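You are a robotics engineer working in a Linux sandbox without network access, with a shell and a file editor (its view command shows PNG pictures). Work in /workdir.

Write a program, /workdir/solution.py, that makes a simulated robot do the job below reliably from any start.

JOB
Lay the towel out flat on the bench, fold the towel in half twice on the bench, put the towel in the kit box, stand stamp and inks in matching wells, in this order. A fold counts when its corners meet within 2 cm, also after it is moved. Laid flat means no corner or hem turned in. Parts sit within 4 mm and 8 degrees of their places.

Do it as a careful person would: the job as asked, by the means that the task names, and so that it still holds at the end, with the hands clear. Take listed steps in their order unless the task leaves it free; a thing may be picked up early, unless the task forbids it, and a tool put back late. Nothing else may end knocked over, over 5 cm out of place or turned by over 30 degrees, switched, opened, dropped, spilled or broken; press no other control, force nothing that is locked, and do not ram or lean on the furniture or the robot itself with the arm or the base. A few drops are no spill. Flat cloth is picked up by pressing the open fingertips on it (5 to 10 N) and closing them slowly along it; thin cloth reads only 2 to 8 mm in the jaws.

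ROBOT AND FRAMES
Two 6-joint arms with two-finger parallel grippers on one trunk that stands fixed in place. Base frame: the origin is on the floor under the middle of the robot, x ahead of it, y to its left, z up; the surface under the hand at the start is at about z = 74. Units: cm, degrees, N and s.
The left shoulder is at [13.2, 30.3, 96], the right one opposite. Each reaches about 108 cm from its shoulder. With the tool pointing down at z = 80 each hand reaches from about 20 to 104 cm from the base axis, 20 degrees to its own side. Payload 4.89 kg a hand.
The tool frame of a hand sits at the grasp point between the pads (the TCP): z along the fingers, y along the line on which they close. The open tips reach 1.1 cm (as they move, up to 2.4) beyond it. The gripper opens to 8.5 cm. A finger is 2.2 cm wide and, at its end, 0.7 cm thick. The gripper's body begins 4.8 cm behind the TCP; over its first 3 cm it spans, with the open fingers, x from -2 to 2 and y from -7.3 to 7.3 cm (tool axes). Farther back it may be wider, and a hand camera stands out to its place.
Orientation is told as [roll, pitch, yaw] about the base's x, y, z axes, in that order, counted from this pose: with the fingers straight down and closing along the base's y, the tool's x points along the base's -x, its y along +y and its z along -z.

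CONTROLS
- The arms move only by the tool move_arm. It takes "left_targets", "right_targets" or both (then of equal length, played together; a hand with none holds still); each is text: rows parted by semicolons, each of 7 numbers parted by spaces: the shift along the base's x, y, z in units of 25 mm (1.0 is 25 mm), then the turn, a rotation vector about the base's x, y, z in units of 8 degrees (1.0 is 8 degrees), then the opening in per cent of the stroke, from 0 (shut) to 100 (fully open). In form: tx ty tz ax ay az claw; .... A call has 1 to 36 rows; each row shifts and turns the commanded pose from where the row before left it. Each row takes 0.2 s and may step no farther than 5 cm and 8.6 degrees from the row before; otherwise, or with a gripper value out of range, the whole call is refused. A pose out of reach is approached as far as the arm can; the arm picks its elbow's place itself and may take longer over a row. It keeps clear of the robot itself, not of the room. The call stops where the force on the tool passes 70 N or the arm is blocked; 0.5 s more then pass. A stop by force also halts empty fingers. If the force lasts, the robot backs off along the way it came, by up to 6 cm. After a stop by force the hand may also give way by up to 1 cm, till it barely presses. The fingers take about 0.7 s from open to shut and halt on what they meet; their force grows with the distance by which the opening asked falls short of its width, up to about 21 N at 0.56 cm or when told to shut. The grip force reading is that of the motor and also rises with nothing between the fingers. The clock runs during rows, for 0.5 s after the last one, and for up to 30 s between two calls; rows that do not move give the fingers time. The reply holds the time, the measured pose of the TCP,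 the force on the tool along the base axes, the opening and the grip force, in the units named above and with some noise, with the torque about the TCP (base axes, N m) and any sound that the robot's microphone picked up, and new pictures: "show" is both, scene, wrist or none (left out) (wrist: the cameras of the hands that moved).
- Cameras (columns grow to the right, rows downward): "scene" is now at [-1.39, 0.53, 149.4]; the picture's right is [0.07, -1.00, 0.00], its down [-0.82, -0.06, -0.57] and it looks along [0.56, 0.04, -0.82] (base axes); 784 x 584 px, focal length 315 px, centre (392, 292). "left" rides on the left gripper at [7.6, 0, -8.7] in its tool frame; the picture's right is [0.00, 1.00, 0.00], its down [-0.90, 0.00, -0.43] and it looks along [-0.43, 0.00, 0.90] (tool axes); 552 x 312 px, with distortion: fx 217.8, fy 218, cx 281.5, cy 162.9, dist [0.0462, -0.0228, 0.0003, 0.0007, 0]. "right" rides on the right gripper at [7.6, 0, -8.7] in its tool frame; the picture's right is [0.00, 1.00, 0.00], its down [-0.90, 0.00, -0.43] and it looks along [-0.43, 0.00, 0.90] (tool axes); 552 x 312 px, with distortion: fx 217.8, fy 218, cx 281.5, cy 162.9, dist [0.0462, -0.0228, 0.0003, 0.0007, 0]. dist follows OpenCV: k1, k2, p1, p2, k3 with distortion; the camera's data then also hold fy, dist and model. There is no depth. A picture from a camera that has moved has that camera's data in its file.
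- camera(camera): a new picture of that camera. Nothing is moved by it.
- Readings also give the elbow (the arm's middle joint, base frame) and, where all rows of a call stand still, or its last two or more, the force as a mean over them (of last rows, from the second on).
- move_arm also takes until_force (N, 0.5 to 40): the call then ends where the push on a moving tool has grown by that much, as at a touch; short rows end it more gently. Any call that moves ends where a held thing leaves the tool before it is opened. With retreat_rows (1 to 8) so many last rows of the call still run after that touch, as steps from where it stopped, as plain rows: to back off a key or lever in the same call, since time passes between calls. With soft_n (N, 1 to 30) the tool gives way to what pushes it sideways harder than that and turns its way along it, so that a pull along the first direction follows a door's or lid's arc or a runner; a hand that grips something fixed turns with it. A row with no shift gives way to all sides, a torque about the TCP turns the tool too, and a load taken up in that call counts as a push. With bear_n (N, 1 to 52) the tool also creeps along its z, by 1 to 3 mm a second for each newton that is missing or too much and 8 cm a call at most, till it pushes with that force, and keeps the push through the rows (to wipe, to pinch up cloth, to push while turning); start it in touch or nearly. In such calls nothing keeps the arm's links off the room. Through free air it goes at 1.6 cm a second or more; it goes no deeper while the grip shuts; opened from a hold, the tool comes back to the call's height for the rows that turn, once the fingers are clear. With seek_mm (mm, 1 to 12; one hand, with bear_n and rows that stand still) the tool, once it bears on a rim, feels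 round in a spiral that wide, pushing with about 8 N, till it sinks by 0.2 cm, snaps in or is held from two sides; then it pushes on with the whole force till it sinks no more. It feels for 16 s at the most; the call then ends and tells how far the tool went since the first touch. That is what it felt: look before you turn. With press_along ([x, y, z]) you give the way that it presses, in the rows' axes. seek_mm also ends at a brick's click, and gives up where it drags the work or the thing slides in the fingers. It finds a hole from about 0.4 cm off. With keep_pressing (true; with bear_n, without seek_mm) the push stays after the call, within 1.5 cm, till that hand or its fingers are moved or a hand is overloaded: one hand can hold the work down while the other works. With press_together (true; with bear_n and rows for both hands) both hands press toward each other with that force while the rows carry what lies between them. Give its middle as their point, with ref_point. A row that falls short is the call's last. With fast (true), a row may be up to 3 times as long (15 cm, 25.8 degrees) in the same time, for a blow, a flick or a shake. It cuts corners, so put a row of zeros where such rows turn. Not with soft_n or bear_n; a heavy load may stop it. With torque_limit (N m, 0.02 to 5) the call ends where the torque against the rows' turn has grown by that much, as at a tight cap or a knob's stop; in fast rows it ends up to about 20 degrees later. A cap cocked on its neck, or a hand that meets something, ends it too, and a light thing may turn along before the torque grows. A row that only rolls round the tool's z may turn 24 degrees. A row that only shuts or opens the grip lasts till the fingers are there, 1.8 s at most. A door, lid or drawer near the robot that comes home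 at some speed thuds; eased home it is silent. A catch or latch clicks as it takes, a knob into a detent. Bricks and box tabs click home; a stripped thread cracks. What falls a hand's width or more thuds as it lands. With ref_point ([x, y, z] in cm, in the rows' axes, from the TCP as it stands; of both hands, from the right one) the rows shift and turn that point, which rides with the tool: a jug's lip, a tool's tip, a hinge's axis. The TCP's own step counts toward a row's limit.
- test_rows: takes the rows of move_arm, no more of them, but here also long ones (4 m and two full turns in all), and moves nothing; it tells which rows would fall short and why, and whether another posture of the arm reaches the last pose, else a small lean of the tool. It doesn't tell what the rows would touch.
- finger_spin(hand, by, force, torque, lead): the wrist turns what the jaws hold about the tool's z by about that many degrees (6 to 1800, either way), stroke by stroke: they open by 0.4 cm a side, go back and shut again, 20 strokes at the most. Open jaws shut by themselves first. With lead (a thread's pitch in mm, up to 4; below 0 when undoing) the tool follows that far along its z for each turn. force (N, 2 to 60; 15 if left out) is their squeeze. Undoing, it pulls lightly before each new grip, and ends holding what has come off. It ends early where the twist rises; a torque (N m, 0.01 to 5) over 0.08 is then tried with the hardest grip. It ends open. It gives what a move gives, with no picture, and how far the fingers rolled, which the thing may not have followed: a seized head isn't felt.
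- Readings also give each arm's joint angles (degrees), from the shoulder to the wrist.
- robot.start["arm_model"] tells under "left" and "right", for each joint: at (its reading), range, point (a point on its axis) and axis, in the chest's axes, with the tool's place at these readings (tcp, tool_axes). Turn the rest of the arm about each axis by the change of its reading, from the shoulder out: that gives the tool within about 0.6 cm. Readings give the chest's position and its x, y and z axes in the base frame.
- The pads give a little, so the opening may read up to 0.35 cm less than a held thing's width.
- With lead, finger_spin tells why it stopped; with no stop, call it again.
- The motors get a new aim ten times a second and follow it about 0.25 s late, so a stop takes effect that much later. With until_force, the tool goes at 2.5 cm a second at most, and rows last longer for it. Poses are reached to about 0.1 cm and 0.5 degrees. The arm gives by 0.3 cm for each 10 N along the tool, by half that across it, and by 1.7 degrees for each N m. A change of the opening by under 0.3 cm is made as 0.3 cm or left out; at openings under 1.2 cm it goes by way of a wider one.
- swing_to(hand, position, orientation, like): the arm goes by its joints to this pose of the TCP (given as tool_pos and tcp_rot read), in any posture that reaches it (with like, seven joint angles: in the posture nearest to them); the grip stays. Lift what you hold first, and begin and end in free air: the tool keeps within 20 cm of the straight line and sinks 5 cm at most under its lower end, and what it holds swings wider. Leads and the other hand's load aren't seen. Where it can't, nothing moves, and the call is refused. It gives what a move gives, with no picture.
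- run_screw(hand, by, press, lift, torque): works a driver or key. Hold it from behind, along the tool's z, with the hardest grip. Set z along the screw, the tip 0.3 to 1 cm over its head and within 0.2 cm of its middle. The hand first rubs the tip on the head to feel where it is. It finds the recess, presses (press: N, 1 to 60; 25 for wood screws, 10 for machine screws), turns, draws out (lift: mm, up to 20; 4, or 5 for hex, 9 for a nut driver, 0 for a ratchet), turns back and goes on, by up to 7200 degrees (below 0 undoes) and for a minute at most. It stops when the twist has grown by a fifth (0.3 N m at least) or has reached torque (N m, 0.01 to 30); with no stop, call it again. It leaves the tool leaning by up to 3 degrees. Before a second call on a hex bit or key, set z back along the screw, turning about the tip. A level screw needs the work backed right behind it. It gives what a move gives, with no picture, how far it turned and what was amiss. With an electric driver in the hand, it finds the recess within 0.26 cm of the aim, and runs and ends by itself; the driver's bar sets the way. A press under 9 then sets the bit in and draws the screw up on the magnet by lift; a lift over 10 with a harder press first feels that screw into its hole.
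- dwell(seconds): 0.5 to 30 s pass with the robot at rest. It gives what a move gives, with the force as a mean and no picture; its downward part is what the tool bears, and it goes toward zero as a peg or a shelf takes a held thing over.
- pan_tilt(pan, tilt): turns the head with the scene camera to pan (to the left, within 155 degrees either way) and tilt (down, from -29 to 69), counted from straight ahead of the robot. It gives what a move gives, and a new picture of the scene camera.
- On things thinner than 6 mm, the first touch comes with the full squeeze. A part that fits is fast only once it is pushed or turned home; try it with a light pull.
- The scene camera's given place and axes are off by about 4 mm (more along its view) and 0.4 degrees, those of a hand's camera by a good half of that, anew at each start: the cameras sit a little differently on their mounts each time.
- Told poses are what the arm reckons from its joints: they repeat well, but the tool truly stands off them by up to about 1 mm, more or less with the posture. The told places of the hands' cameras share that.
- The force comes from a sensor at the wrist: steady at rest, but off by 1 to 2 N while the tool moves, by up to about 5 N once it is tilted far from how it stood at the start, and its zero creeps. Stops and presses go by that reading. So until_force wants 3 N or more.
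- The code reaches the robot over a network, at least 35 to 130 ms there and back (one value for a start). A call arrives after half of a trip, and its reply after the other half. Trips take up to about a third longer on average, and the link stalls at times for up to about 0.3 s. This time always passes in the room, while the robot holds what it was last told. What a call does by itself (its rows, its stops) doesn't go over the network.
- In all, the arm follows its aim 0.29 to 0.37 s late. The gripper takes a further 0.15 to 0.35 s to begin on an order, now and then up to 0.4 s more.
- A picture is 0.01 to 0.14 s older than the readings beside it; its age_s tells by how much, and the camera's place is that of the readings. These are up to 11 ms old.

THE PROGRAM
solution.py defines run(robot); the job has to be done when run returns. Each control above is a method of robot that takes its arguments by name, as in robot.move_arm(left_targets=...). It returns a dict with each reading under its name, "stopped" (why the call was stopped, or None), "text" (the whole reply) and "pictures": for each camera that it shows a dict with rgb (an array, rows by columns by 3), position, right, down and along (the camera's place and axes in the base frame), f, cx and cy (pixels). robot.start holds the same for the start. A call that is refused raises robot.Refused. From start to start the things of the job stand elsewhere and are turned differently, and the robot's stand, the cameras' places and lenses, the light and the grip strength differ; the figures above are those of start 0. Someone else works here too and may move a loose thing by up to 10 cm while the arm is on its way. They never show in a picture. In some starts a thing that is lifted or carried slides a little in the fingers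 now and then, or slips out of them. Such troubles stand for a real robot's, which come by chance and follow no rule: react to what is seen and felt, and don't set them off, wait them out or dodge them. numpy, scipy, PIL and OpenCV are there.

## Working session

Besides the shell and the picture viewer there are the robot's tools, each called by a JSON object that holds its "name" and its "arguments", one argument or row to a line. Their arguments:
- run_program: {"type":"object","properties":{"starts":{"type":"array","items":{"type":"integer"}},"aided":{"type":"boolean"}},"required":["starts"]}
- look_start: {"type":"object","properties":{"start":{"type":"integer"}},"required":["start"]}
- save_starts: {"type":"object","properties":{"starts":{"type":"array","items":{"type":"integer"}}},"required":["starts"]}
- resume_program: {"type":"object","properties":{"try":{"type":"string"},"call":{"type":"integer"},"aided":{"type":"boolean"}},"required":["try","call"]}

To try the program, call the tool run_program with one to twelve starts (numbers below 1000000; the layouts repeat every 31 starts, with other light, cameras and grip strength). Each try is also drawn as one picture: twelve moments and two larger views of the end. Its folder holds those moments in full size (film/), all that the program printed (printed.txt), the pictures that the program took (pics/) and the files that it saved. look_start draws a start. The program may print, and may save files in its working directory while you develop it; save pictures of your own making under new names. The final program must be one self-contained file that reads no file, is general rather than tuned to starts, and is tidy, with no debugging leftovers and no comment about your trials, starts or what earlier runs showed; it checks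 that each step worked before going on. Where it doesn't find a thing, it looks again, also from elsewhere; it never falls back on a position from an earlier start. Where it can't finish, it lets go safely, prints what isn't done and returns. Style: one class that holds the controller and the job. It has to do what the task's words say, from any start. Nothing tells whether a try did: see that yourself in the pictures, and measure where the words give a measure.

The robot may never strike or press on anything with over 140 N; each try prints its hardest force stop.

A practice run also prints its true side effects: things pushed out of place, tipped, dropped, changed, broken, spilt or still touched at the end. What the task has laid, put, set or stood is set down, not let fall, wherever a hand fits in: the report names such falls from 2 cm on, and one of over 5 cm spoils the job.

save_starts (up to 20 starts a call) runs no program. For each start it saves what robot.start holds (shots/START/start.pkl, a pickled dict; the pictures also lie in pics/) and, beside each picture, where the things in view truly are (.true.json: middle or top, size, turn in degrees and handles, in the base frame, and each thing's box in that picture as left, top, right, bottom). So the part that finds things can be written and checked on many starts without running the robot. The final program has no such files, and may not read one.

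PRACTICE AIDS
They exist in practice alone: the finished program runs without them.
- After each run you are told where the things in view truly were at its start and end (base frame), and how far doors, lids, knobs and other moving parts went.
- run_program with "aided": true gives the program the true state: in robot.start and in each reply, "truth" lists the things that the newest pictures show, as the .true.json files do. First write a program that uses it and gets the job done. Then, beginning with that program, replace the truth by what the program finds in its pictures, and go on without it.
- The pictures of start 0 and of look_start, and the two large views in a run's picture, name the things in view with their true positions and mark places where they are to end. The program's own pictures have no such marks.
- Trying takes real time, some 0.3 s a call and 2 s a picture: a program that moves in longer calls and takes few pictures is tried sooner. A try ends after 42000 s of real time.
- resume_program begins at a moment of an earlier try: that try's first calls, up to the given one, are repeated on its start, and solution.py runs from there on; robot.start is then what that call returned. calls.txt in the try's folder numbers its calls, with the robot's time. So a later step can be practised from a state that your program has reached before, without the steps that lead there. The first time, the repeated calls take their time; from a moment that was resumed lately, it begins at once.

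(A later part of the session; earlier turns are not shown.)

```bash
cd /workdir && cat dev/build.sh; echo ------; cat dev/harness.py; echo ------; cat dev/gaps.py; echo ------; cat dev/z.py; echo -----; cat dev/x.py; echo -----; cat dev/r3.py; echo ----; cat dev/keys.py; head -c 600 dev/v.py
```

```text
#!/bin/bash
# usage: build.sh [wrapper files]
cd /workdir; cat src/*.py > dev/core.py; cat dev/core.py "$@" > solution.py; python3 -m py_compile solution.py
python3 -c "import runpy; runpy.run_path(\"/workdir/solution.py\")"
------

import builtins, pickle, time, sys, traceback
np.set_printoptions(precision=1, suppress=True, linewidth=200)
def log(*a):
    with open('log.txt','a') as f: builtins.print(*a,file=f)
def r1(v): return np.round(np.asarray(v,float),1).tolist()
class Dev(KitJob):
    def __init__(self, robot):
        super().__init__(robot); self.n=0; self.truth={}; self.t0=time.time(); self.note(robot.start,'start')
    def note(self,r,control):
        for t in r.get('truth') or []: self.truth[t['name']+('_top' if 'top' in t else '')]=t
        with open('states.pkl','ab') as f: pickle.dump((self.n,control,{k:v for k,v in self.state.items() if k not in('pictures','truth')},dict(self.truth),dict(self.mount_error)),f)
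    limit=1000
    def call(self, control, **kw):
        if self.state['time']-self.robot.start['time']>self.limit: raise TimeoutError('late')
        names=[f.name for f in traceback.extract_stack()[:-1] if f.name not in('call','send','move','go','run','<module>','<dictcomp>','<listcomp>','picture','wrapper') and hasattr(self,f.name)]
        try: r=super().call(control,**kw)
        except self.robot.Refused as e:
            log('REFUSED',control,'/'.join(names),str(e)[:200]); raise
        self.n+=1; self.note(r,control); s=self.state
        hands=[h for h in HANDS if h+'_targets' in kw]
        log(f"{self.n} t{s['time']:.0f} r{time.time()-self.t0:.0f}",'/'.join(names[-3:]),kw.get('camera',''),*[f"{h[0]}{r1(self.pose(h))} F{r1(s[h+'_force'])} w{s[h+'_grip_width']}".replace(', ',',') for h in hands],(r.get('stopped') or '')[:90] if hands else '')
        if 'seek_mm' in kw: log('   ',[l for l in r['text'].split('\n') if 'touch' in l or 'felt' in l or 'drag' in l])
        if getattr(self,'watch',None) and hands: t=self.truth[self.watch]; log('      ',t['centre'],t['yaw'],t['tilt'],self.truth['kit box']['centre'],self.truth['kit box']['yaw'],np.round(self.pose('right'),2).tolist(),s['right_torque'])
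        return r
    def tw(self,tag=''):
        t=self.truth.get('towel')
        if t: log('   TOWEL',tag,str(t['own_corners']).replace(', ',','),t['lies_open'],t['top_z'])
    def keep(self,name,obj):
        pickle.dump(obj,open(name+'.pkl','wb'))
def guarded(f):
    def run(robot):
        j=Dev(robot)
        try: f(j)
        except Exception: log(traceback.format_exc()); print('EXC',traceback.format_exc().split(chr(10))[-2][-90:])
    return run
def traced(name):
    f=getattr(KitJob,name)
    def wrapper(self,*a,**k):
        self.keep('ctx%03d'%self.n,{x:v for x,v in vars(self).items() if x in('bench','box','box_home','parts','site','towel_near','mount_error','done','laid','wood_seen')}) if name in('find_towel',) else None
        n0=self.n
        try: r=f(self,*a,**k)
        except RuntimeError as e: log('>>',name,'FAILED at',self.n,str(e)[:90]); raise
        if name in('find_towel','scan'):
            b=self.box_round(r); t=self.truth.get('towel',{})
            if b and t and r.area>1400:
                K=np.array(t['own_corners']); W=self.unit(np.roll(b.corners,-1,0)-b.corners); o=[]
                for i,c in enumerate(b.corners):
                    k=K[np.linalg.norm(K[:,:2]-c,axis=1).argmin()]; o.append(r1([(k[:2]-c)@W[i],-(k[:2]-c)@W[i-1],k[2]-74.1,b.missing[i]]))
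                log('>> CORN',name,self.n,str(o).replace(' ',''))
            log('>> SEEN',self.n,'area',round(r.area/16.27),'true',t.get('lies_open'),*([b.sides,b.missing,round(b.stray,1)] if b else []),'Z',*([np.array(t['own_corners'])[:,2]-74.1,np.linalg.norm(np.diff(np.array(t['own_corners']+t['own_corners'][:1])[:,:2],axis=0),axis=1)] if t else []))
            self.draw(r,f'v{self.n:03d}')
        elif name=='pinch':
            K=np.array(self.truth['towel']['own_corners']) if 'towel' in self.truth else np.zeros((1,3)); out=[]
            for h,g in a[0].items():
                d=K-self.pose(h)[:3]; i=np.linalg.norm(d,axis=1).argmin()
                out+=[h[0],'w',self.width(h),'c%d'%i,np.array([d[i,:2]@g.out,d[i,:2]@self.leftward(g.out),d[i,2]]),'lean',round(np.hypot(*g.pose[4:6])),'sl',round(getattr(g,'slant',0)),'sw',round(self.wrap(self.heading(g.out)-self.heading(getattr(g,'tip',g).out)))]
            log('>> pinch',self.n,*out)
        elif name in('release','put_down'): self.tw()
        if name=='iron_at': log('>> SCOOP',n0,self.n,*[f"{h[0]} {r1(f.flaw.point)} {round(self.heading(f.out))} {f.flaw.size:.1f}".replace(', ',',') for h,f in a[0].items()],'passes',None)
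        if name=='spread': log('>> spread',self.n,'side',a[0]['left'].tip.hem.side,'way',a[0]['left'].tip.hem.way)
        if name=='tauten': log('>> span',round(r,1))
        if name in('trail','put_down','slide'): log('>>',name,'done',self.n)
        return r
    setattr(Dev,name,wrapper)
for name in('find_towel','pinch','release','spread','draw_out','trail','put_down','slide','iron_at','scan','tauten'): traced(name)
def _sil(self,pictures,*a):
    self.last=pictures; return KitJob.silhouette(self,pictures,*a)
def _draw(self,shape,name):
    g=self.grid_around(shape.centre,36,0.2,74.25); W=0; I=0
    for p in self.last:
        rgb,v=self.sample(p,g.points); ray=g.points-p.position; w=(v*(ray[...,2]**2/(ray**2).sum(2))**16)[...,None]; W=W+w; I=I+w*rgb
    im=np.clip(I/(W+1e-30),0,255).astype(np.uint8)[::-1,::-1,::-1].copy()
    px=lambda p:tuple(int(round(v)) for v in (len(im)-1-(np.asarray(p)[:2]-g.origin)/g.cell)[::-1])
    for p,c in zip(shape.outline[::4],shape.cut[::4]): cv2.circle(im,px(p),0,(0,0,255) if c else (0,255,0))
    for t in self.tips_of(shape):
        if t.angle<140: cv2.putText(im,str(round(t.angle)),px(t.point+3*t.out+[-1,2]),0,.35,(0,0,160))
    for i,c in enumerate(self.truth.get('towel',{}).get('own_corners',[])): cv2.circle(im,px(c),3,(255,0,255))
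    cv2.putText(im,name,(3,12),0,.45,(0,0,0)); cv2.imwrite(name+'.png',im)
Dev.silhouette=_sil; Dev.draw=_draw
def resumed(f):
    """for resume_program: finds the earlier try by its start state and restores the job's memory"""
    def run(robot):
        import zlib,base64
        saved=pickle.loads(zlib.decompress(base64.b64decode(SAVED)))
        key=min(saved,key=lambda k:abs(saved[k][0]['time']-robot.start['time'])*0.05+np.linalg.norm(np.subtract(saved[k][0]['left_tool_pos'],robot.start['left_tool_pos']))+np.linalg.norm(np.subtract(saved[k][0]['right_tool_pos'],robot.start['right_tool_pos'])))
        st,ctx=saved[key]
        robot.start.setdefault('arm_model',st['arm_model'])
        for k,v in st.items(): robot.start.setdefault(k,v)
        j=Dev(robot); vars(j).update(ctx); j.key=key; j.box_home=ctx.get('box_home',j.box.centre); log('>> resumed',key)
        j.bench.grid=j.grid(ROOM,0.5,BENCH_Z); j.bench.inside=np.minimum(np.float32(j.bench.inside),j.bench.grid.points[...,0]-20); j.bench.clear=np.float32(j.bench.clear)
        for h in HANDS:
            if j.width(h)<1: j.opening[h]=0.0
        try: f(j)
        except Exception: log(traceback.format_exc()); print('EXC',traceback.format_exc().split(chr(10))[-2][-90:])
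    return run
def gaps(j,tag):
    if 'towel' not in j.truth: return
    K=np.array(j.truth['towel']['own_corners']); d=lambda a,b:round(float(np.linalg.norm(K[a]-K[b])),1)
    A=np.array([[*j.site.ahead,0],[*j.site.left,0],[0,0,1]]); low=K[:,2].argmin()
    log('>> GAP',tag,j.n,'03/12',d(0,3),d(1,2),*(['01/23',d(0,1),d(2,3),'02/13',d(0,2),d(1,3),str(r1((K-[*K[low,:2],74.1])@A.T)).replace(' ','')] if d(0,1)<25 else [r1(A@(K[0]-K[3])),r1(A@(K[1]-K[2]))]),'top',round(j.truth['towel']['top_z']-74,1))
------

BAD=3.2; Dev.phase=''; ROUGH_TOLERANCE=STRIP_TOLERANCE=PAD_TOLERANCE=9; Dev.inner=None
F_=lambda v:' '.join('%4.1f'%x for x in v)
def C_(j): return np.array(j.truth['towel']['own_corners'])
def K_(j,tag):
    if 'towel' not in j.truth: return
    k=C_(j); p=j.plan; c=p.crease
    if j.phase=='f1':
        w=j.toward(p.berth.heading); A=np.array([[*w,0],[*j.leftward(w),0],[0,0,1]]); D=(k[::-1]-k)[j.inner]; s=str(r1(D@A.T)).replace(' ',''); D=D[None]
    else:
        k=k[j.order]; D=k[:,None]-k[None]; m=(j.pose('left')+j.pose('right'))/2
        if tag=='hang': u=j.unit((j.pose('left')-m)[:2]); q=np.c_[m[2]-k[:,2],abs((k[:,:2]-m[:2])@u)+8.6]
        else:
            o,w=(c.middle,j.toward(c.heading)) if tag in('pin','start') else (p.berth.end,j.toward(p.berth.heading)); q=abs((k[:,:2]-o)@np.c_[w,j.leftward(w)])+[0,8.6]
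        d=q-q.mean(0); d=q-q[1:3].mean(0); s='len %s out %s at %s'%(F_(d[:,0]),F_(d[:,1]),F_(q[1:3].mean(0)))+(' z '+F_(k[:,2]-74.1) if tag!='hang' else '')
    log('>> K',j.phase+'.'+tag,j.n,s,'| %.1f/%.1f'%(np.linalg.norm(D[...,:2],axis=2).max(),np.linalg.norm(D,axis=2).max()),'| top',round(j.truth['towel']['top_z']-74,1),'w',*[j.width(h) for h in HANDS])
    if tag=='see' and np.linalg.norm(D[...,:2],axis=2).max()>BAD: j.bad=True
def around(name,pre=None,post=None):
    f=getattr(Dev,name)
    def wrapper(self,*a,**k):
        if pre: pre(self,*a)
        r=f(self,*a,**k)
        if post: post(self,r,*a)
        return r
    setattr(Dev,name,wrapper)
I_=lambda v:str(np.round(v).astype(int).tolist()).replace(' ','')
def _pick(j,p,grasp):
    c=p.crease; j.phase={1:'f1',2:'f2',4:'bx'}[c.layers]; j.plan=p; j.leg=0; H=p.holds
    log('>> PLAN '+{OVER_BRINK:'brink',OVER_WALL:'wall',WITH_SWING:'swing'}.get(p.berth.profile,'down')+' %s>%s c%.1f sense %d/%d span %.1f drop %.1f'%(r1([*c.middle,c.heading]),I_([*p.berth.end,p.berth.heading]),p.cost,p.sense,c.sense,c.span,c.drop),*[I_([H[0][h].turn,H[0][h].lean,H[-1][h].lean,H[-1][h].tilt]) for h in HANDS])
    if 'towel' in j.truth:
        j.picture('scene'); under=(C_(j)[:,:2]-c.middle)@j.toward(c.heading)*p.sense>0
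        if c.layers==1: j.inner=under
        if c.layers==2: j.order=[int(np.argmax((j.inner==i)&(under==b))) for i,b in((0,1),(1,1),(1,0),(0,0))]; K_(j,'start')
around('pick_up',_pick,lambda j,*a:j.phase!='f1' and K_(j,'pin'))
def _post(j,*a):
    if j.phase in('f2','bx') and j.leg==0: K_(j,'hang')
    j.leg=1
around('carry',None,_post)
def _seen(j,s,*a):
    j.bad=False; K_(j,'see'); b=j.box_round(s); j.keep('shape%03d'%j.n,dict(tag=j.phase,outline=s.outline,cut=s.cut,truth=j.truth.get('towel'),end=j.plan.berth.end,heading=j.plan.berth.heading))
    if b: log('>> V',j.phase,j.n,'sides',F_(b.sides),'miss',F_(b.missing),'stray %.1f'%b.stray,'area %.0f'%s.area,'cut',s.cut.sum(),*(['depth %.1f'%j.depth_in_bay(s.outline).min()] if j.phase=='bx' else []))
    if j.bad: raise RuntimeError('truly bad')
around('checked',_seen)
def folds(j,shape):
    j.call('pan_tilt',pan=j.heading(j.site.centre+j.box.centre),tilt=48.)
    j.box_towel(j.fold_across(j.fold_lengthwise(shape))); log('>> BOXED',j.n,round(j.state['time']))
------
@guarded
def run(j):
    P=j.robot.start['pictures']['scene']['position']; D=np.linalg.norm(np.array(KEYS)-P,axis=1); j.idx=int(D.argmin() if D.min()<.03 else abs(P[0])*100+.5); j.var=j.idx%len(VARS); log('>> VAR',j.var); exec(VARS[j.var][1],globals())
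    j.survey(); log('>> @site',j.site.centre,j.site.angle)
    try:
        j.phase=''; shape=j.lay_flat(); log('>> FLAT',j.n,'%d'%j.state['time']); folds(j,shape)
    except RuntimeError as e: log('>> ERR',j.n,str(e)[:100])
    except Late: log('>> ERR late')
class Late(Exception): pass
def _limited(self,*a):
    if not self.phase and self.state['time']>FLAT_BY: raise Late()
FLAT_BY=230
around('find_towel',_limited)
def _skew(j,s,*a):
    b=j.box_round(s); k=C_(j)
    if b: log('>> SKEW',j.n,'seen %+.1f %+.1f'%(j.gap(*b.corners[[0,2]])-58.49,j.gap(*b.corners[[1,3]])-58.49),'true %+.1f %+.1f'%(j.gap(k[0],k[2])-58.49,j.gap(k[1],k[3])-58.49),'top %.1f'%(j.truth['towel']['top_z']-74),'miss',F_(b.missing))
around('scan',None,_skew)
def _lifted(j,r,poses,way):
    if j.phase!='f2': return
    a,b=poses
    j.go({h:[j.shifted(poses[h],z=79)] for h in HANDS},step=1.); j.picture(b); log('>> LIFTED',j.n,b,j.width(b),j.width(a))
_so=Dev.smooth_out
Dev.smooth_out=lambda j,s,t:_so(j,s,max(t,LAX))
LAX=0
Dev.limit=760
FLAT_BY=450
-----
AGAIN=400
@guarded
def run(j):
    j.survey(); log('>> @site',j.site.centre,j.site.angle)
    try:
        while j.state['time']<AGAIN:
            j.phase=''; shape=j.lay_flat(); log('>> FLAT',j.n,'%d'%j.state['time'])
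            try: folds(j,shape)
            except RuntimeError as e:
                log('>> ERR',j.n,str(e)[:100]); j.phase=''; j.put_down()
    except Late: log('>> ERR late')
    for name in('stamp',*INKS):
        n=j.n
        try: j.seat(name); j.done.append(name); r='ok'
        except RuntimeError as e: r=str(e)[:80]
        t=[v for k,v in j.truth.items() if name in k][0]; b=j.truth['kit box']; d=np.subtract(t['centre'],b['centre'])[:2]; u=j.toward(b['yaw']+90)
        log('>> PART',name,n,j.n,'%d'%j.state['time'],r,'off %.2f %.2f'%(d@u-dict(stamp=11,red=5.2,yellow=-.2,green=-5.5,blue=-10.9)[name],d@j.leftward(u)+10.87),t['centre'][2],t['tilt'],round(j.wrap(t['yaw']-b['yaw'],90)))
class Late(Exception): pass
def _limited(self,*a):
    if self.state['time']>(800 if self.phase else 620): raise Late()
around('find_towel',_limited)
Dev.limit=1100
-----

TRIES=[(-.2,2.1,10),(-.45,2.1,10),(-.2,1.7,10),(-.2,2.1,6)]; FORCE_TILL=330; GIVE_UP=540; Dev.tries=0
_pu=Dev.pick_up
def _try(j,p,grasp):
    global HEM_INSET,RIDGE_FORCE
    c=p.crease; t=TRIES[0]
    if c.layers==2:
        if j.state['time']>GIVE_UP: raise Late()
        t=TRIES[(j.idx+j.tries)%len(TRIES)]; j.tries+=1
    HEM_INSET,CREASE_BITES[2],RIDGE_FORCE=t
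    ok=_pu(j,p,grasp); G=p.holds[0]; h=max(G,key=lambda h:G[h].offset*c.hem)
    if c.layers>1: log('>> TRY',j.n,j.phase,*t,h[0],'lean',G[h].lean,'hem %.2f>%.2f'%(j.w0[h],j.width(h)),'closed %.2f>%.2f'%(j.w0[OTHER[h]],j.width(OTHER[h])),'F %.0f'%j.f0[h],'t%d'%j.state['time'])
    return ok and not(c.layers==2 and j.state['time']<FORCE_TILL)
Dev.pick_up=_try
def _sw(j,*a): j.w0={h:j.width(h) for h in HANDS}; j.f0={h:j.state[h+'_force'][2] for h in HANDS}
around('pinch_crease',None,_sw); around('pinch_ridge',None,_sw)
def _st(j,*a): j.phase='f1'; j.plan=j.plan1
around('stretch',_st)
def _p1(j,p):
    if p.crease.layers==1: j.plan1=p
around('fly',_p1)
----
import sys,glob,json
K=[]
for s in sys.argv[1:]:
    f=sorted(glob.glob('/workdir/runs/*_start%s/pics/000_scene.json'%s)); K.append(json.load(open(f[-1]))['position'] if f else [0,0,0])
print('KEYS=%r'%K)
VARS=[('','')]
FLAT_BY=300; LAX=1.2; BAD=4
KEYS=[[-1.4, 0.65, 149.4], [-0.78, -0.2, 150.17], [-0.72, 0.23, 150.26], [-0.83, 0.91, 150.18], [0.12, 0.57, 151.89], [-0.81, -0.23, 150.13], [-0.83, 1.59, 150.33], [-1.02, 0.34, 149.86], [-0.73, 0.86, 150.2], [-0.22, 0.33, 151.11], [-0.96, -0.54, 149.96], [-1.52, 0.8, 149.27]]
```

```bash
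cd /workdir && cat src/30_survey.py src/70_parts.py; cat dev/ed.py; cat dev/lint.py
```

```text
    # ------------------------------------------------------------------ the bench

    def survey(self):
        self.bench = self.map_room()
        self.towel_near = self.bench.towel
        self.find_kit(self.bench.kit)
        self.box_home = self.box.centre
        self.mark_obstacles()
        self.site = self.choose_site()

    def map_room(self):
        """Map the bench with all cameras, from more places until it shows the towel and the kit."""
        pictures = {camera: [self.picture(camera)] for camera in (*HANDS, "scene")}
        for ahead, spread, pan in ((60.0, 0.0, 25.0), (66.0, 12.0, -25.0), (52.0, -8.0, 50.0)):
            places = {hand: (ahead, self.robot.start[hand + "_tool_pos"][1] + 6) for hand in HANDS}
            places["left"] += np.array([0, spread])
            self.travel({hand: self.at(places[hand], BENCH_Z + 42, -70 * SIDE[hand])
                         for hand in HANDS}, opening=STROKE)
            reply = self.call("pan_tilt", pan=pan, tilt=48.0)
            pictures["scene"].append(self.prepared("scene", reply["pictures"]["scene"]))
            for hand in HANDS:
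                pictures[hand].append(self.picture(hand))
                self.calibrate(hand, pictures[hand])
            bench = self.map_bench(sum(pictures.values(), []))
            if bench.towel is not None and bench.kit is not None:
                return bench
        raise RuntimeError("the towel or the kit is nowhere to be seen")

    def map_bench(self, pictures):
        """Join pictures into a top view: the bench top, the towel, the kit and other things."""
        grid = self.grid(ROOM, 0.5, BENCH_Z)
        seen, cold, vivid, inked = (np.zeros(grid.points.shape[:2]) for _ in range(4))
        for picture in pictures:
            rgb, valid = self.sample(picture, grid.points)
            rgb = cv2.GaussianBlur(rgb, (0, 0), 0.7)
            warmth = self.warmth(rgb)
            seen += valid
            cold += valid & (warmth < WOOD_WARMTH - 0.18)
            vivid += valid & (warmth > WOOD_WARMTH + 0.35)
            inked += valid & (np.maximum(self.ink_strength(rgb, "red"),
                                         self.ink_strength(rgb, "green")) > 0)
        wooden = self.largest(self.tidied((seen > 0) & (cold <= 0.25 * seen), 7))
        edges = self.edges_of(grid, wooden)
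        edges[2] = self.brink_in(pictures, *edges[2])
        inside = self.within(grid, edges)
        heap = self.largest(self.tidied((inside > 1.5) & (cold > 0.6 * seen), 2))
        kit = (inked > 0) & (inside > 1.5)
        return SimpleNamespace(
            grid=grid, edges=edges, inside=inside, back=edges[0][0], depth=edges[0][1],
            clutter=self.tidied((vivid > 0.5 * seen) & (inside > 1.5), 2),
            towel=grid.points[heap][:, :2].mean(axis=0) if heap.sum() > 250 else None,
            kit=np.median(grid.points[kit][:, :2], axis=0) if kit.sum() > 40 else None)

    def edges_of(self, grid, wooden):
        """Outward way and distance of each edge of the wooden top, the far one first."""
        if not wooden.any():
            raise RuntimeError("the bench is nowhere to be seen")
        points = grid.points[..., :2]
        rim = points[wooden & ~ndimage.binary_erosion(wooden)]
        rim = rim[(rim[:, 0] < ROOM[1] - 2) & (rim[:, 1] > ROOM[2] + 2)]

        def crowding(angle):
            counts = [np.bincount((rim @ self.toward(angle + turn) + 300).astype(int))
                      for turn in (0, 90)]
            return sum((count ** 2).sum() for count in counts)

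        angle, edges = max(np.arange(-45, 45, 0.5), key=crowding), []
        for turn in (0, 90, 180, 270):
            way = self.toward(angle + turn)
            counts, bins = np.histogram(points[wooden] @ way, np.arange(-200.25, 200, 0.5))
            counts = ndimage.uniform_filter1d(counts.astype(float), 3)
            edge = bins[1:][counts > 0.3 * np.percentile(counts[counts > 1], 75)].max()
            edges.append((way, edge + 1.2 * min(way[0], 0)))
        return edges

    def brink_in(self, pictures, out, rough):
        """The bench's near edge, placed anew by the views that don't show its wooden front."""
        distances = rough + np.arange(-8, 4, 0.25)
        points = np.multiply.outer(distances, [out]) + np.outer(np.arange(-50, 51), self.leftward(out))
        steps = np.zeros(len(distances))
        for picture in pictures:
            if picture.position[0] > TRUNK_FRONT:
                rgb, valid = self.sample(picture, np.insert(points, 2, BENCH_Z, axis=2))
                steps += np.gradient(rgb @ [1, 0, -1], axis=0)[:, valid.all(axis=0)].sum(axis=1)
        edge = distances[ndimage.gaussian_filter1d(steps, 1.5).argmin()]
        return out, edge - 0.8 if steps.any() else rough

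    @staticmethod
    def within(grid, edges):
        """How far each cell of the map is from the nearest edge of the bench, or from the robot."""
        return np.min([grid.points[..., 0] - ROOM[0] - 5,
                       *(edge - grid.points[..., :2] @ way for way, edge in edges)], axis=0)

    def round_things(self, picture, grid, ink, radius, hollow):
        """Middles of an ink's rings (hollow) or caps that a picture shows on a level plane."""
        rgb, valid = self.sample(picture, grid.points)
        strength = cv2.GaussianBlur(self.ink_strength(rgb, ink), (0, 0), 0.08 / grid.cell)
        mask = ((strength > 0) & valid).astype(np.float32)
        reach = int((radius + 0.7) / grid.cell)
        distance = grid.cell * np.hypot(*np.mgrid[-reach:reach + 1, -reach:reach + 1])
        filled = (distance < radius - 0.1) & (distance > (radius - 0.55) * hollow - 0.01)
        around = (distance > radius + 0.25) & (distance < radius + 0.7)
        core = distance < 1.3
        kernel = filled / filled.sum() - 0.6 * around / around.sum() - hollow * core / core.sum()
        match = cv2.filter2D(mask, -1, kernel.astype(np.float32), borderType=cv2.BORDER_CONSTANT)
        match = cv2.GaussianBlur(match, (0, 0), 0.1 / grid.cell)
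        best = np.unravel_index(match.argmax(), match.shape)
        return grid.points[best][:2] if match[best] > (0.45 if hollow else 0.62) else None

    def box_in(self, picture, near):
        """The kit box, placed by its rings or the pots in them; None unless three show."""
        low, high = (self.grid_around(near, 28, 0.1, z) for z in (WELL_Z, TRAY_Z + POT_HEIGHT - 0.4))
        rings = {rank: self.round_things(picture, high, ink, CAP_RADIUS, False) if ink in self.done
                 else self.round_things(picture, low, ink, RING_RADIUS, True)
                 for rank, ink in enumerate(INKS)}
        rings = {rank: ring for rank, ring in rings.items() if ring is not None}
        if len(rings) < 3:
            return None
        slope, first = np.polyfit(list(rings), list(rings.values()), 1)
        if (abs(np.linalg.norm(slope) - WELL_PITCH) > 0.3
                or any(self.gap(first + rank * slope, ring) > 0.4 for rank, ring in rings.items())):
            return None
        along = -self.unit(slope)
        across = self.leftward(along)
        middle = first + 1.5 * slope
        wells = {ink: middle + (1.5 - rank) * WELL_PITCH * along for rank, ink in enumerate(INKS)}
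        wells["stamp"] = wells["red"] + STAMP_PITCH * along
        centre = wells["yellow"] + 0.2 * along + 10.9 * across
        return SimpleNamespace(along=along, across=across, wells=wells, centre=centre,
                               bay=centre + 3.3 * across)

    def views_over(self, near):
        """Pictures of the bench round a point, by the right hand from one place after another."""
        for aside, distance, yaw in (((0, 0), 40, 90), ((0, -10), 50, 90), ((-6, 4), 46, 45),
                                     ((6, 10), 54, 90)):
            self.travel({"right": self.viewpoint("right", near + aside, distance, [yaw])})
            yield self.picture("right")

    def find_kit(self, near):
        """Place the box and the pots; the stamp is first looked for amid the pots."""
        for picture in self.views_over(near):
            self.box = self.box or self.box_in(picture, near)
            grid = self.grid_around(near, 32, 0.1, TRAY_Z + POT_HEIGHT)
            for ink in INKS:
                cap = self.round_things(picture, grid, ink, CAP_RADIUS, False)
                if cap is not None:
                    self.parts.setdefault(ink, cap)
            if self.box and len(self.parts) == len(INKS):
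                self.parts["stamp"] = np.median(list(self.parts.values()), axis=0)
                return
        raise RuntimeError("the kit box or a pot was not found")

    def find_box(self):
        near = self.box.wells["yellow"]
        for picture in self.views_over(near):
            box = self.box_in(picture, near)
            if box:
                self.box = box
                return
        raise RuntimeError("the kit box was not found")

    def depth_in_box(self, points):
        axes = np.column_stack([self.box.along, self.box.across])
        return BOX_HALF - np.abs((points[..., :2] - self.box.centre) @ axes).max(axis=-1)

    def depth_in_bay(self, points):
        axes = np.column_stack([self.box.along, self.box.across])
        return (BAY_HALVES - np.abs((points[..., :2] - self.box.bay) @ axes)).min(axis=-1)

    def mark_obstacles(self):
        """Add to the map how far each cell is from the box, the tray and other things."""
        points = self.bench.grid.points[..., :2]
        taken = self.bench.clutter | (self.depth_in_box(points) > 0)
        pots = np.array(list(self.parts.values()))
        axes = np.linalg.svd(pots - pots.mean(axis=0))[2].T
        taken |= ((points @ axes > (pots @ axes).min(axis=0) - [2.8, 3.5])
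                  & (points @ axes < (pots @ axes).max(axis=0) + [2.8, 3.5])).all(axis=2)
        self.bench.clear = self.bench.grid.cell * (ndimage.distance_transform_edt(~taken)
                                                   - ndimage.distance_transform_edt(taken))

    def clearance(self, points):
        return self.read(self.bench.grid, self.bench.clear, points)

    def on_bench(self, points):
        return self.read(self.bench.grid, self.bench.inside, points)

    def elbow_room(self, points):
        """How far a point on the bench is from other things, or from slipping off its edge."""
        return np.minimum(self.clearance(points), self.on_bench(points) + 1.2)

    def footing(self, points):
        """The least room round these points, if they are all on the bench or all in the bay."""
        return max(self.elbow_room(points).min(), self.depth_in_bay(points).min())

    def choose_site(self):
        """The free part of the bench where both hands get at the spread towel best."""
        centres = self.bench.grid.points[::2, ::2, :2].reshape(-1, 2)
        centres = centres[np.minimum(self.clearance(centres), self.on_bench(centres)) > 16]
        if not len(centres):
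            raise RuntimeError("there is no room to spread the towel")
        best = None
        for angle in range(-45, 46, 5):
            ahead, left = self.toward(angle), self.toward(angle + 90)
            outline = centres[:, None] + PATCH * [TOWEL_LONG, TOWEL_SHORT] @ [left, ahead]
            margins = [self.clearance(outline).min(axis=1) - 1.5,
                       self.on_bench(outline).min(axis=1) - 3.5,
                       self.bench.depth - (outline @ self.bench.back).max(axis=1) - 7.0]
            for hand in HANDS:
                side = centres + SIDE[hand] * (TOWEL_LONG / 2 - 1) * left
                near, far = (side + way * (TOWEL_SHORT / 2 - 1) * ahead for way in (-1, 1))
                x, y = (near - self.arms[hand].base[:2]).T
                margins += [self.clearance(near) - 4.0, 31 + 29 * SIDE[hand] * np.arctan2(y, x)]
                margins += [0.6 * (103.0 - np.linalg.norm(corner - self.arms[hand].base[:2], axis=1))
                            for corner in (near, far)]
            score = -np.exp(-0.6 * np.array(margins)).sum(axis=0) - 1e-4 * abs(angle)
            if best is None or score.max() > best.score:
                best = SimpleNamespace(score=score.max(), centre=centres[score.argmax()],
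                                       ahead=ahead, left=left, angle=float(angle))
        return best

    def on_site(self, ahead, left):
        return self.site.centre + ahead * self.site.ahead + left * self.site.left

    # ------------------------------------------------------------------ stamp and inks

    def view_from(self, point, height, yaw):
        """A picture by the right hand, with its camera straight above a point."""
        pose = self.at(point + 7.6 * self.toward(yaw), BENCH_Z + height, yaw)
        self.travel({"right": pose}, over=BENCH_Z + min(height, 12))
        return self.picture("right")

    def edge_slopes(self, picture, grid):
        """Softly normalised brightness gradients on a level plane, away from the pots."""
        rgb, valid = self.sample(picture, grid.points)
        inked = np.max([self.ink_strength(rgb, ink) for ink in INKS], axis=0) > 0
        usable = ndimage.binary_erosion(valid & ~self.tidied(inked, 10), iterations=3)
        light = cv2.GaussianBlur(np.log(rgb.sum(axis=2) + 30), (0, 0), 0.08 / grid.cell)
        slopes = np.dstack(np.gradient(light, grid.cell)) * usable[..., None]
        return slopes / (np.linalg.norm(slopes, axis=2, keepdims=True) + 0.15)

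    def stamp_in(self, pictures, near, half):
        """Middle and yaw of the stamp: where block, knob and green dot fit in all pictures."""
        cell, yaws = 0.1, np.arange(-45, 45, 3)
        dot, block, knob = (self.grid_around(near, half, cell, TRAY_Z + height)
                            for height in (1.5, BLOCK_HEIGHT, STAMP_HEIGHT - 0.9))

        def beside(layer, by):
            shift = np.float32([[1, 0, -by[1] / cell], [0, 1, -by[0] / cell]])
            return cv2.warpAffine(np.float32(layer), shift, layer.shape[::-1])

        def square_fit(slopes, yaw):
            sides = []
            for out in (self.toward(yaw), self.toward(yaw + 90)):
                end = np.round(17 * self.leftward(out)[::-1]).astype(int)
                line = cv2.line(np.zeros((41, 41), np.float32), 20 - end, 20 + end, 1)
                edge = np.sqrt(abs(cv2.filter2D(slopes @ out, -1, line / line.sum())))
                sides += [beside(edge, sign * STAMP_SIDE / 2 * out) for sign in (-1, 1)]
            return np.mean(sides, axis=0) ** 2

        fit, green = 0.0, 0.0
        for picture in pictures:
            slopes = self.edge_slopes(picture, knob)
            fit += np.mean([beside(abs(slopes @ out) - abs(slopes @ self.leftward(out)),
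                                   KNOB_RADIUS * out)
                            for out in map(self.toward, range(0, 360, 15))], axis=0)
            slopes = self.edge_slopes(picture, block)
            fit = fit + np.array([square_fit(slopes, yaw) for yaw in yaws])
            rgb, valid = self.sample(picture, dot.points)
            mask = valid & (self.ink_strength(cv2.blur(rgb, (3, 3)), "green") > -0.15)
            pots = cv2.dilate(np.uint8(self.tidied(mask, 13)), self.disc(12)) > 0
            green = np.maximum(green, cv2.blur(np.float32(mask & ~pots), (9, 9)))
        fit = fit / len(pictures) + 0.3 * np.array(
            [np.max([beside(green, STAMP_SIDE / 2 * self.toward(yaw + turn))
                     for turn in (0, 90, 180, 270)], axis=0) for yaw in yaws])
        fit[:, self.depth_in_box(block.points) > -1] = 0
        best = np.unravel_index(fit.argmax(), fit.shape)
        return (block.points[best[1:]][:2], yaws[best[0]], fit[best])

    def find_stamp(self):
        near = self.parts["stamp"]
        for height, half in ((10, 9), (16, 16), (10, 9)):
            pictures = [self.view_from(near + aside, height, 90.0)
                        for aside in ((6, -9), (-6, -9), (0, -1))]
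            middle, yaw, fit = self.stamp_in(pictures, near, half)
            if fit > 0.68:
                if self.gap(middle, near) < 3:
                    return middle, yaw
                near = middle
        raise RuntimeError("the stamp was not found")

    def find_pot(self, ink):
        near = self.parts[ink]
        for height, yaw in ((9, 0.0), (28, 90.0), (9, 0.0), (38, 45.0), (9, 0.0)):
            picture = self.view_from(near - (height > 9) * 6 * self.toward(yaw), height, yaw)
            grid = self.grid_around(near, height, 0.04 if height == 9 else 0.1, TRAY_Z + POT_HEIGHT)
            cap = self.round_things(picture, grid, ink, CAP_RADIUS, False)
            if cap is not None:
                if height == 9 and self.gap(cap, near) < 1.2:
                    return cap
                near = cap
        raise RuntimeError(f"the {ink} pot was not found")

    def find_well(self, name):
        """Look straight down on a well's ring; the stamp's well lies beyond the red one."""
        for _ in range(3):
            ink = "red" if name == "stamp" else name
            ring = self.box.wells[ink]
            picture = self.view_from(ring, 9, self.heading(self.box.along))
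            found = self.round_things(picture, self.grid_around(ring, 5, 0.03, WELL_Z), ink,
                                      RING_RADIUS, True)
            if found is not None and self.gap(found, ring) < 0.6:
                return self.box.wells[name] + found - ring
            self.find_box()
        raise RuntimeError(f"the well for the {name} was not found")

    def finger_room(self, name, yaw):
        """How far from a part's middle the fingers are clear of other parts and box walls."""
        for reach in np.arange(2.0, 5.0, 0.2):
            fingers = self.parts[name] + np.outer([-reach, reach], self.toward(yaw + 90))
            if (abs(self.depth_in_box(fingers)).min() < 0.5
                    or any(self.gap(finger, place) < 2.1 for finger in fingers
                           for other, place in self.parts.items() if other != name)):
                break
        return reach

    def clasp(self, point, height, yaw, size, play=2.0):
        """Come down round a part and shut the right hand.  True if it feels the right size."""
        pose = self.at(point, TRAY_Z + height, yaw)
        self.travel({"right": self.shifted(pose, z=TRAY_Z + 7)}, over=TRAY_Z + 7, opening=size + play)
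        return self.move({"right": [pose]}, step=1.0, until_force=5) and self.squeeze(size)

    def squeeze(self, size):
        openings = [*np.linspace(self.opening["right"], size - 0.6, 6)[1:], 0, 0]
        self.opening["right"] = 0.0
        self.send({"right": [[0, 0, 0.004 * (-1) ** row, 0, 0, 0, 100 * opening / STROKE]
                             for row, opening in enumerate(openings)]})
        return abs(self.width("right") - size + 0.05) < 0.3

    def let_go_of_part(self, z=TRAY_Z + 9):
        self.set_jaws(["right"], min(self.width("right") + 0.7, STROKE))
        self.go({"right": [self.shifted(self.pose("right"), z=z)]}, step=2.0)

    def pick_stamp(self):
        """Square the block to the hand, then grip the knob with the tips resting on the block."""
        self.parts["stamp"], yaw = self.find_stamp()
        upright = self.heading(self.box.along)
        yaw = upright + self.wrap(yaw - upright, 90)
        yaw, crosswise = sorted((yaw, yaw + 90), key=lambda a: -min(self.finger_room("stamp", a), 3.8))
        if self.finger_room("stamp", crosswise) > 3.1:
            self.clasp(self.parts["stamp"], 1.6, crosswise, STAMP_SIDE, play=1.1)
            self.parts["stamp"] = self.pose("right")[:2]
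            self.let_go_of_part()
        if not self.clasp(self.parts["stamp"], 1.2, yaw, STAMP_SIDE):
            return False
        pose = self.pose("right")
        self.let_go_of_part(TRAY_Z + BLOCK_HEIGHT + 0.9)
        self.set_jaws(["right"], 2 * KNOB_RADIUS + 0.45)
        self.move({"right": [self.shifted(pose, z=TRAY_Z + BLOCK_HEIGHT - 0.8)]}, step=0.2, until_force=3)
        return self.squeeze(2 * KNOB_RADIUS)

    def pick_pot(self, ink):
        self.parts[ink] = self.find_pot(ink)
        yaw = max(self.heading(self.box.along) + np.array([0, 20, -20, 45, -45, 90]),
                  key=lambda a: min(self.finger_room(ink, a), 3.8))
        return self.clasp(self.parts[ink], GRIP_HEIGHT[ink], yaw, 2 * CAP_RADIUS)

    def set_down(self, name, goal):
        """Carry the held part just clear of all else, and lower it until it touches."""
        start = self.pose("right")
        way = np.linspace(start[:2], goal[:2], 20)
        tops = [PART_HEIGHT[other] for other, place in self.parts.items()
                if other != name and np.linalg.norm(way - place, axis=1).min() < 5.2]
        z = TRAY_Z + GRIP_HEIGHT[name] + max([BOX_DEPTH, *tops]) + 1.3
        self.go({"right": [self.shifted(start, z=z)]}, step=2.0)
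        self.go({"right": [self.shifted(goal, z=z)]}, step=3.0)
        self.move({"right": [self.shifted(goal, z=goal[2] + 2.5), self.shifted(goal, z=goal[2] - 0.8)]},
                  step=0.35, until_force=3.5)

    def insert(self, name, well):
        """Put the held part into its well; if it won't go in, put it back where it stood."""
        home = self.pose("right")
        deep = TRAY_Z + GRIP_HEIGHT[name] + 0.8
        self.set_down(name, self.at(well, TRAY_Z + GRIP_HEIGHT[name], self.heading(self.box.along)))
        if self.pose("right")[2] > deep:
            self.send({"right": [[0] * 7] * 3}, bear_n=6, seek_mm=3)
        if self.pose("right")[2] > deep:
            self.set_down(name, home)
            return False
        self.parts[name] = self.pose("right")[:2]
        return True

    def top_felt(self, point, expected):
        """The height at which the shut fingertips meet something under them."""
        pose = self.at(point, expected + 2.6, self.pose("right")[3])
        self.go({"right": [pose]}, opening=0.0)
        self.move({"right": [self.shifted(pose, z=expected - 0.8)]}, step=0.3, until_force=4)
        felt = self.pose("right")[2]
        self.go({"right": [self.shifted(pose, z=BENCH_Z + 10)]})
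        return felt

    def seat(self, name):
        """Stand the stamp or a pot in its well, and feel that it is down."""
        top = TRAY_Z + PART_HEIGHT[name]
        for _ in range(5):
            self.opening["right"] = STROKE
            well = self.find_well(name)
            held = self.pick_stamp() if name == "stamp" else self.pick_pot(name)
            try:
                placed = held and self.insert(name, well)
            except RuntimeError:
                placed, self.parts[name] = False, self.pose("right")[:2]
            self.let_go_of_part()
            if placed and abs(self.top_felt(self.parts[name], top) - top) < 0.3:
                return
        raise RuntimeError(f"the {name} is not in its well")

def sub(f,a,b):
    f='/workdir/src/'+f if '/' not in f else f
    s=open(f).read(); assert s.count(a)==1,(f,a,s.count(a)); open(f,'w').write(s.replace(a,b))
def method(f,name,new):
    import re
    f='/workdir/src/'+f; s=open(f).read()
    m=re.search(r'(    @staticmethod\n)?    def '+name+r'\(.*?\n(?=\n    (def |@|# ---)|\n*\Z)',s,re.S); assert m,name
    rest=s[m.end():]
    open(f,'w').write(s[:m.start()]+(new.strip('\n')+'\n'+rest if new else rest[1:]))
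import ast,re,sys,inspect
sys.path.insert(0,'/workdir/dev'); import core
src=open('/workdir/dev/core.py').read(); T=ast.parse(src); K=core.KitJob
attrs={n.attr for n in ast.walk(T) if isinstance(n,ast.Attribute) and isinstance(n.ctx,ast.Store)}
for n in ast.walk(T):
    if isinstance(n,ast.Attribute) and isinstance(n.value,ast.Name) and n.value.id=='self' and n.attr not in attrs and not hasattr(K,n.attr): print('missing',n.attr,n.lineno)
    if isinstance(n,ast.Call) and isinstance(n.func,ast.Attribute) and getattr(n.func.value,'id','')=='self' and hasattr(K,n.func.attr) and not any(isinstance(a,ast.Starred) for a in n.args):
        st=isinstance(vars(K).get(n.func.attr),staticmethod)
        try: inspect.signature(getattr(K,n.func.attr)).bind(*[0]*(len(n.args)+(not st)),**{k.arg:0 for k in n.keywords if k.arg})
        except TypeError as e: print('sig',n.func.attr,n.lineno,e)
    if isinstance(n,ast.Name) and n.id.isupper() and not hasattr(core,n.id): print('undefined',n.id)
for name in [*vars(K),*vars(core)]:
    if not name.startswith('__') and len(re.findall(r'\b'+name+r'\b',src))<2: print('unused',name)
print(len(src.split('\n')),'lines;',sum(len(l)>100 for l in src.split('\n')),'long')
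```

```bash
cd /workdir && cat dev/cal.py; python3 dev/cal.py '15[3-6]' | cut -c1-150 | head -70; grep -h "V bx" runs/15[3-6]*/log.txt | sed 's/.*depth/depth/' | tr '\n' ' '
```

```text
import re,glob,collections,sys,pickle,numpy as np
sys.path.insert(0,'dev')
from off import *
j=job(6); R=collections.defaultdict(list)
for f in sorted(glob.glob('runs/%s/shape*.pkl'%sys.argv[1])):
    s=pickle.load(open(f,'rb'))
    if not s.get('truth') or 'tag' not in s: continue
    K=np.array(s['truth']['own_corners'])[:,:2]; sh=SimpleNamespace(outline=s['outline'],centre=s['outline'].mean(0)); b=j.box_round(sh)
    if not b: continue
    g=np.linalg.norm(K-K[::-1],axis=1).max() if s['tag']=='f1' else np.linalg.norm(K[:,None]-K,axis=2).max()
    L=47.3 if s['tag']=='f1' else 23.65; d=np.sort(b.sides)-[17.2,17.2,L,L]
    if g<4 and (s['tag']!='f1' or g>1.5 or int(f[5:8])>=155 and max(abs(d).max(),b.missing.max(),b.stray)>1.1): R[s['tag']].append((round(g,1),'%.1f: w%+.1f%+.1f l%+.1f%+.1f m%.1f s%.1f'%(g,*d,b.missing.max(),b.stray)+'*'*(int(f[5:8])>=155)))
for k,v in R.items(): print(k,' | '.join(x[1] for x in sorted(v)[:22]).replace('0.','.'))
depth 0.3 depth 0.3 depth -0.4 depth -0.3 depth 0.7 depth -0.5 depth 0.0 
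```

```bash
cd /workdir && python3 dev/cal.py '15[0-6]' | sed 's/ | /\n   /g' | awk '{printf "%s;", $0} END {print ""}' | tr -s ' '; cat tmp/fake.py | head -50
```

```text
# smoke test of the motion code with a kinematic stand-in for the robot
import sys; sys.path.insert(0,'dev')
from off import *
def shp(j,c,u,L,W):
    v=j.leftward(u); K=[c+a*L/2*u+b*W/2*v for a,b in((1,1),(-1,1),(-1,-1),(1,-1))]
    o=j.evened(np.vstack([np.linspace(K[i],K[(i+1)%4],200)[:-1] for i in range(4)])); g=j.grid_around(c,40,1,74)
    return SimpleNamespace(outline=o,centre=c,area=L*W,cut=np.zeros(len(o),bool),pictures=[],grid=g,weave=np.ones((80,80),complex))
def fake(s):
    j=job(s); j.T=0; j.slack=2; j.low=99; j.W=0.19; j.least={2:.2,4:.25}; j.bites2=(3.4,); j.bites4=(4.,)
    def call(control,**k):
        n=0; R={h:np.array([r.split() for r in k[h+'_targets'].split(';')],float) for h in HANDS if h+'_targets' in k}
        for h,r in R.items():
            assert len(r)<=36 and np.linalg.norm(r[:,:3],axis=1).max()<=(6 if 'fast' in k else 2) and np.linalg.norm(r[:,3:6],axis=1).max()<=8.6/8*(3 if 'fast' in k else 1),(len(r),r); n=len(r)
        for i in range(n):
            for h,r in R.items():
                j.state[h+'_tool_pos']=j.state[h+'_tool_pos']+2.5*r[i,:3]*(0.7 if 'until_force' in k else 1)
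                j.state[h+'_tcp_rot']=(Rotation.from_rotvec(8*r[i,3:6],degrees=True)*Rotation.from_euler('xyz',j.state[h+'_tcp_rot'],degrees=True)).as_euler('xyz',degrees=True)
                j.state[h+'_grip_width']=max(r[i,6]*.085,.45)
            rb=j.room_between({h:j.pose(h) for h in HANDS})
            if rb<min(j.low-3,0.5): import traceback; print([f.name for f in traceback.extract_stack()][-7:-2],round(rb,1),j.pose("left"),j.pose("right"))
            j.low=min(j.low,rb)
        j.T+=n*.2+.5; j.state['stopped']=None; return {'stopped':None}
    j.call=call; j.picture=lambda c:None; j.find_box=lambda:None
    j.silhouette=lambda *a:j.shape
    j.towel_near=j.site.centre; j.park(*HANDS)
    return j
if __name__=='__main__':
  import time
  I=lambda v:str(np.round(v).astype(int).tolist()).replace(' ','')
  for s in map(int,sys.argv[1:]):
    j=fake(s); j.shape=shp(j,j.on_site(0,0),j.site.left,47.3,34.4); o=[]
    j.W=.6; j.holding=lambda:[h for h in HANDS if j.opening[h]==0]; pl=j.plan_lift
    def plan(c):
        t=time.time(); p=pl(c)
        for q in [p]:
            H=q.holds; o.append('| '+{OVER_BRINK:'brink',OVER_WALL:'wall',WITH_SWING:'swing'}.get(q.berth.profile,'down')+'%s c%.1f s%d%d %ds '%(I([*q.berth.end,q.berth.heading]),q.cost,q.sense,q.crease.sense,time.time()-t)+I([H[0][h].lean for h in HANDS])+I([H[-1][h].tilt for h in HANDS]))
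        return p
    j.plan_lift=plan; t=time.time()
    def find(d=52):
        a=47.3 if d>40 else 23.65
        j.shape=shp(j,j.towel_near+np.random.randn(2)*.6,j.toward(j.hd+90*(a>30)+np.random.randn()*(1 if a>30 else 4)),a,17.2); j.look_at(j.towel_near,d); return j.shape
    fly=j.fly
    def fl(p): j.hd=p.berth.heading; fly(p)
    j.find_towel=find; j.fly=fl
    try:
        c=j.fold_lengthwise(j.shape); st=dict(j.state)
        for c.sense in (1,):
            j.state=dict(st); j.box_towel(j.fold_across(c))
    except RuntimeError as e: o.append(str(e)[4:40]*('hangs' not in str(e)))
    print(s,I(j.site.centre),round(j.T),round(time.time()-t),round(j.low,1),*o,flush=True)
```

```bash
cd /workdir && python3 dev/cal.py '15[0-6]*'
```

```text
f2 .7: w+.1+.3 l+.5+.6 m.5 s.4* | .8: w+.1+1.0 l+.4+.5 m.8 s.6* | .9: w+.1+.8 l+.5+.7 m.5 s.4* | 1.0: w+.3+1.0 l+.9+1.0 m.6 s.5* | 1.1: w+.3+1.5 l+.8+.9 m1.1 s.8* | 1.3: w+.1+.4 l+.4+.6 m.4 s.2* | 1.5: w+.3+.4 l+.6+.7 m.4 s.4* | 1.5: w+.4+.6 l+.6+.6 m.5 s.4* | 1.9: w-.4+1.5 l+.4+.6 m1.5 s1.1* | 2.5: w+.4+2.7 l+.6+.7 m1.3 s1.2* | 2.8: w+.1+1.3 l+.6+1.2 m1.5 s1.1
bx .7: w+.3+.8 l+.8+1.2 m.6 s.5* | .8: w+.4+1.0 l+.7+.9 m.5 s.4* | .9: w+.3+.5 l+.7+.9 m.3 s.4* | 1.0: w+.6+1.4 l+1.1+1.3 m.8 s.6* | 2.3: w+.1+1.9 l+.9+1.2 m1.4 s1.1* | 3.0: w+.1+3.1 l+1.1+1.2 m1.9 s1.4* | 3.1: w+.5+1.4 l+.9+2.2 m2.1 s1.7
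f1 .6: w-.0+.1 l-2.5+.5 m1.2 s1.4* | .7: w-.3+.2 l-1.7+.2 m.8 s1.1* | 1.2: w-.1+.2 l-2.5-.4 m1.0 s1.0* | 1.2: w-.2+.5 l-3.7-1.5 m1.1 s.9* | 1.3: w-.2+.3 l-2.4-.7 m.9 s1.0* | 1.3: w-.3+.7 l-4.0-1.2 m1.4 s1.3* | 2.0: w-.3+.3 l+.6+1.0 m1.2 s1.0* | 3.5: w-.4+1.4 l-.3+.7 m.9 s1.6* | 3.7: w-.1+2.1 l-1.6+.2 m1.3 s1.0* | 3.9: w-.4+1.7 l+1.0+1.4 m.9 s.7*
```

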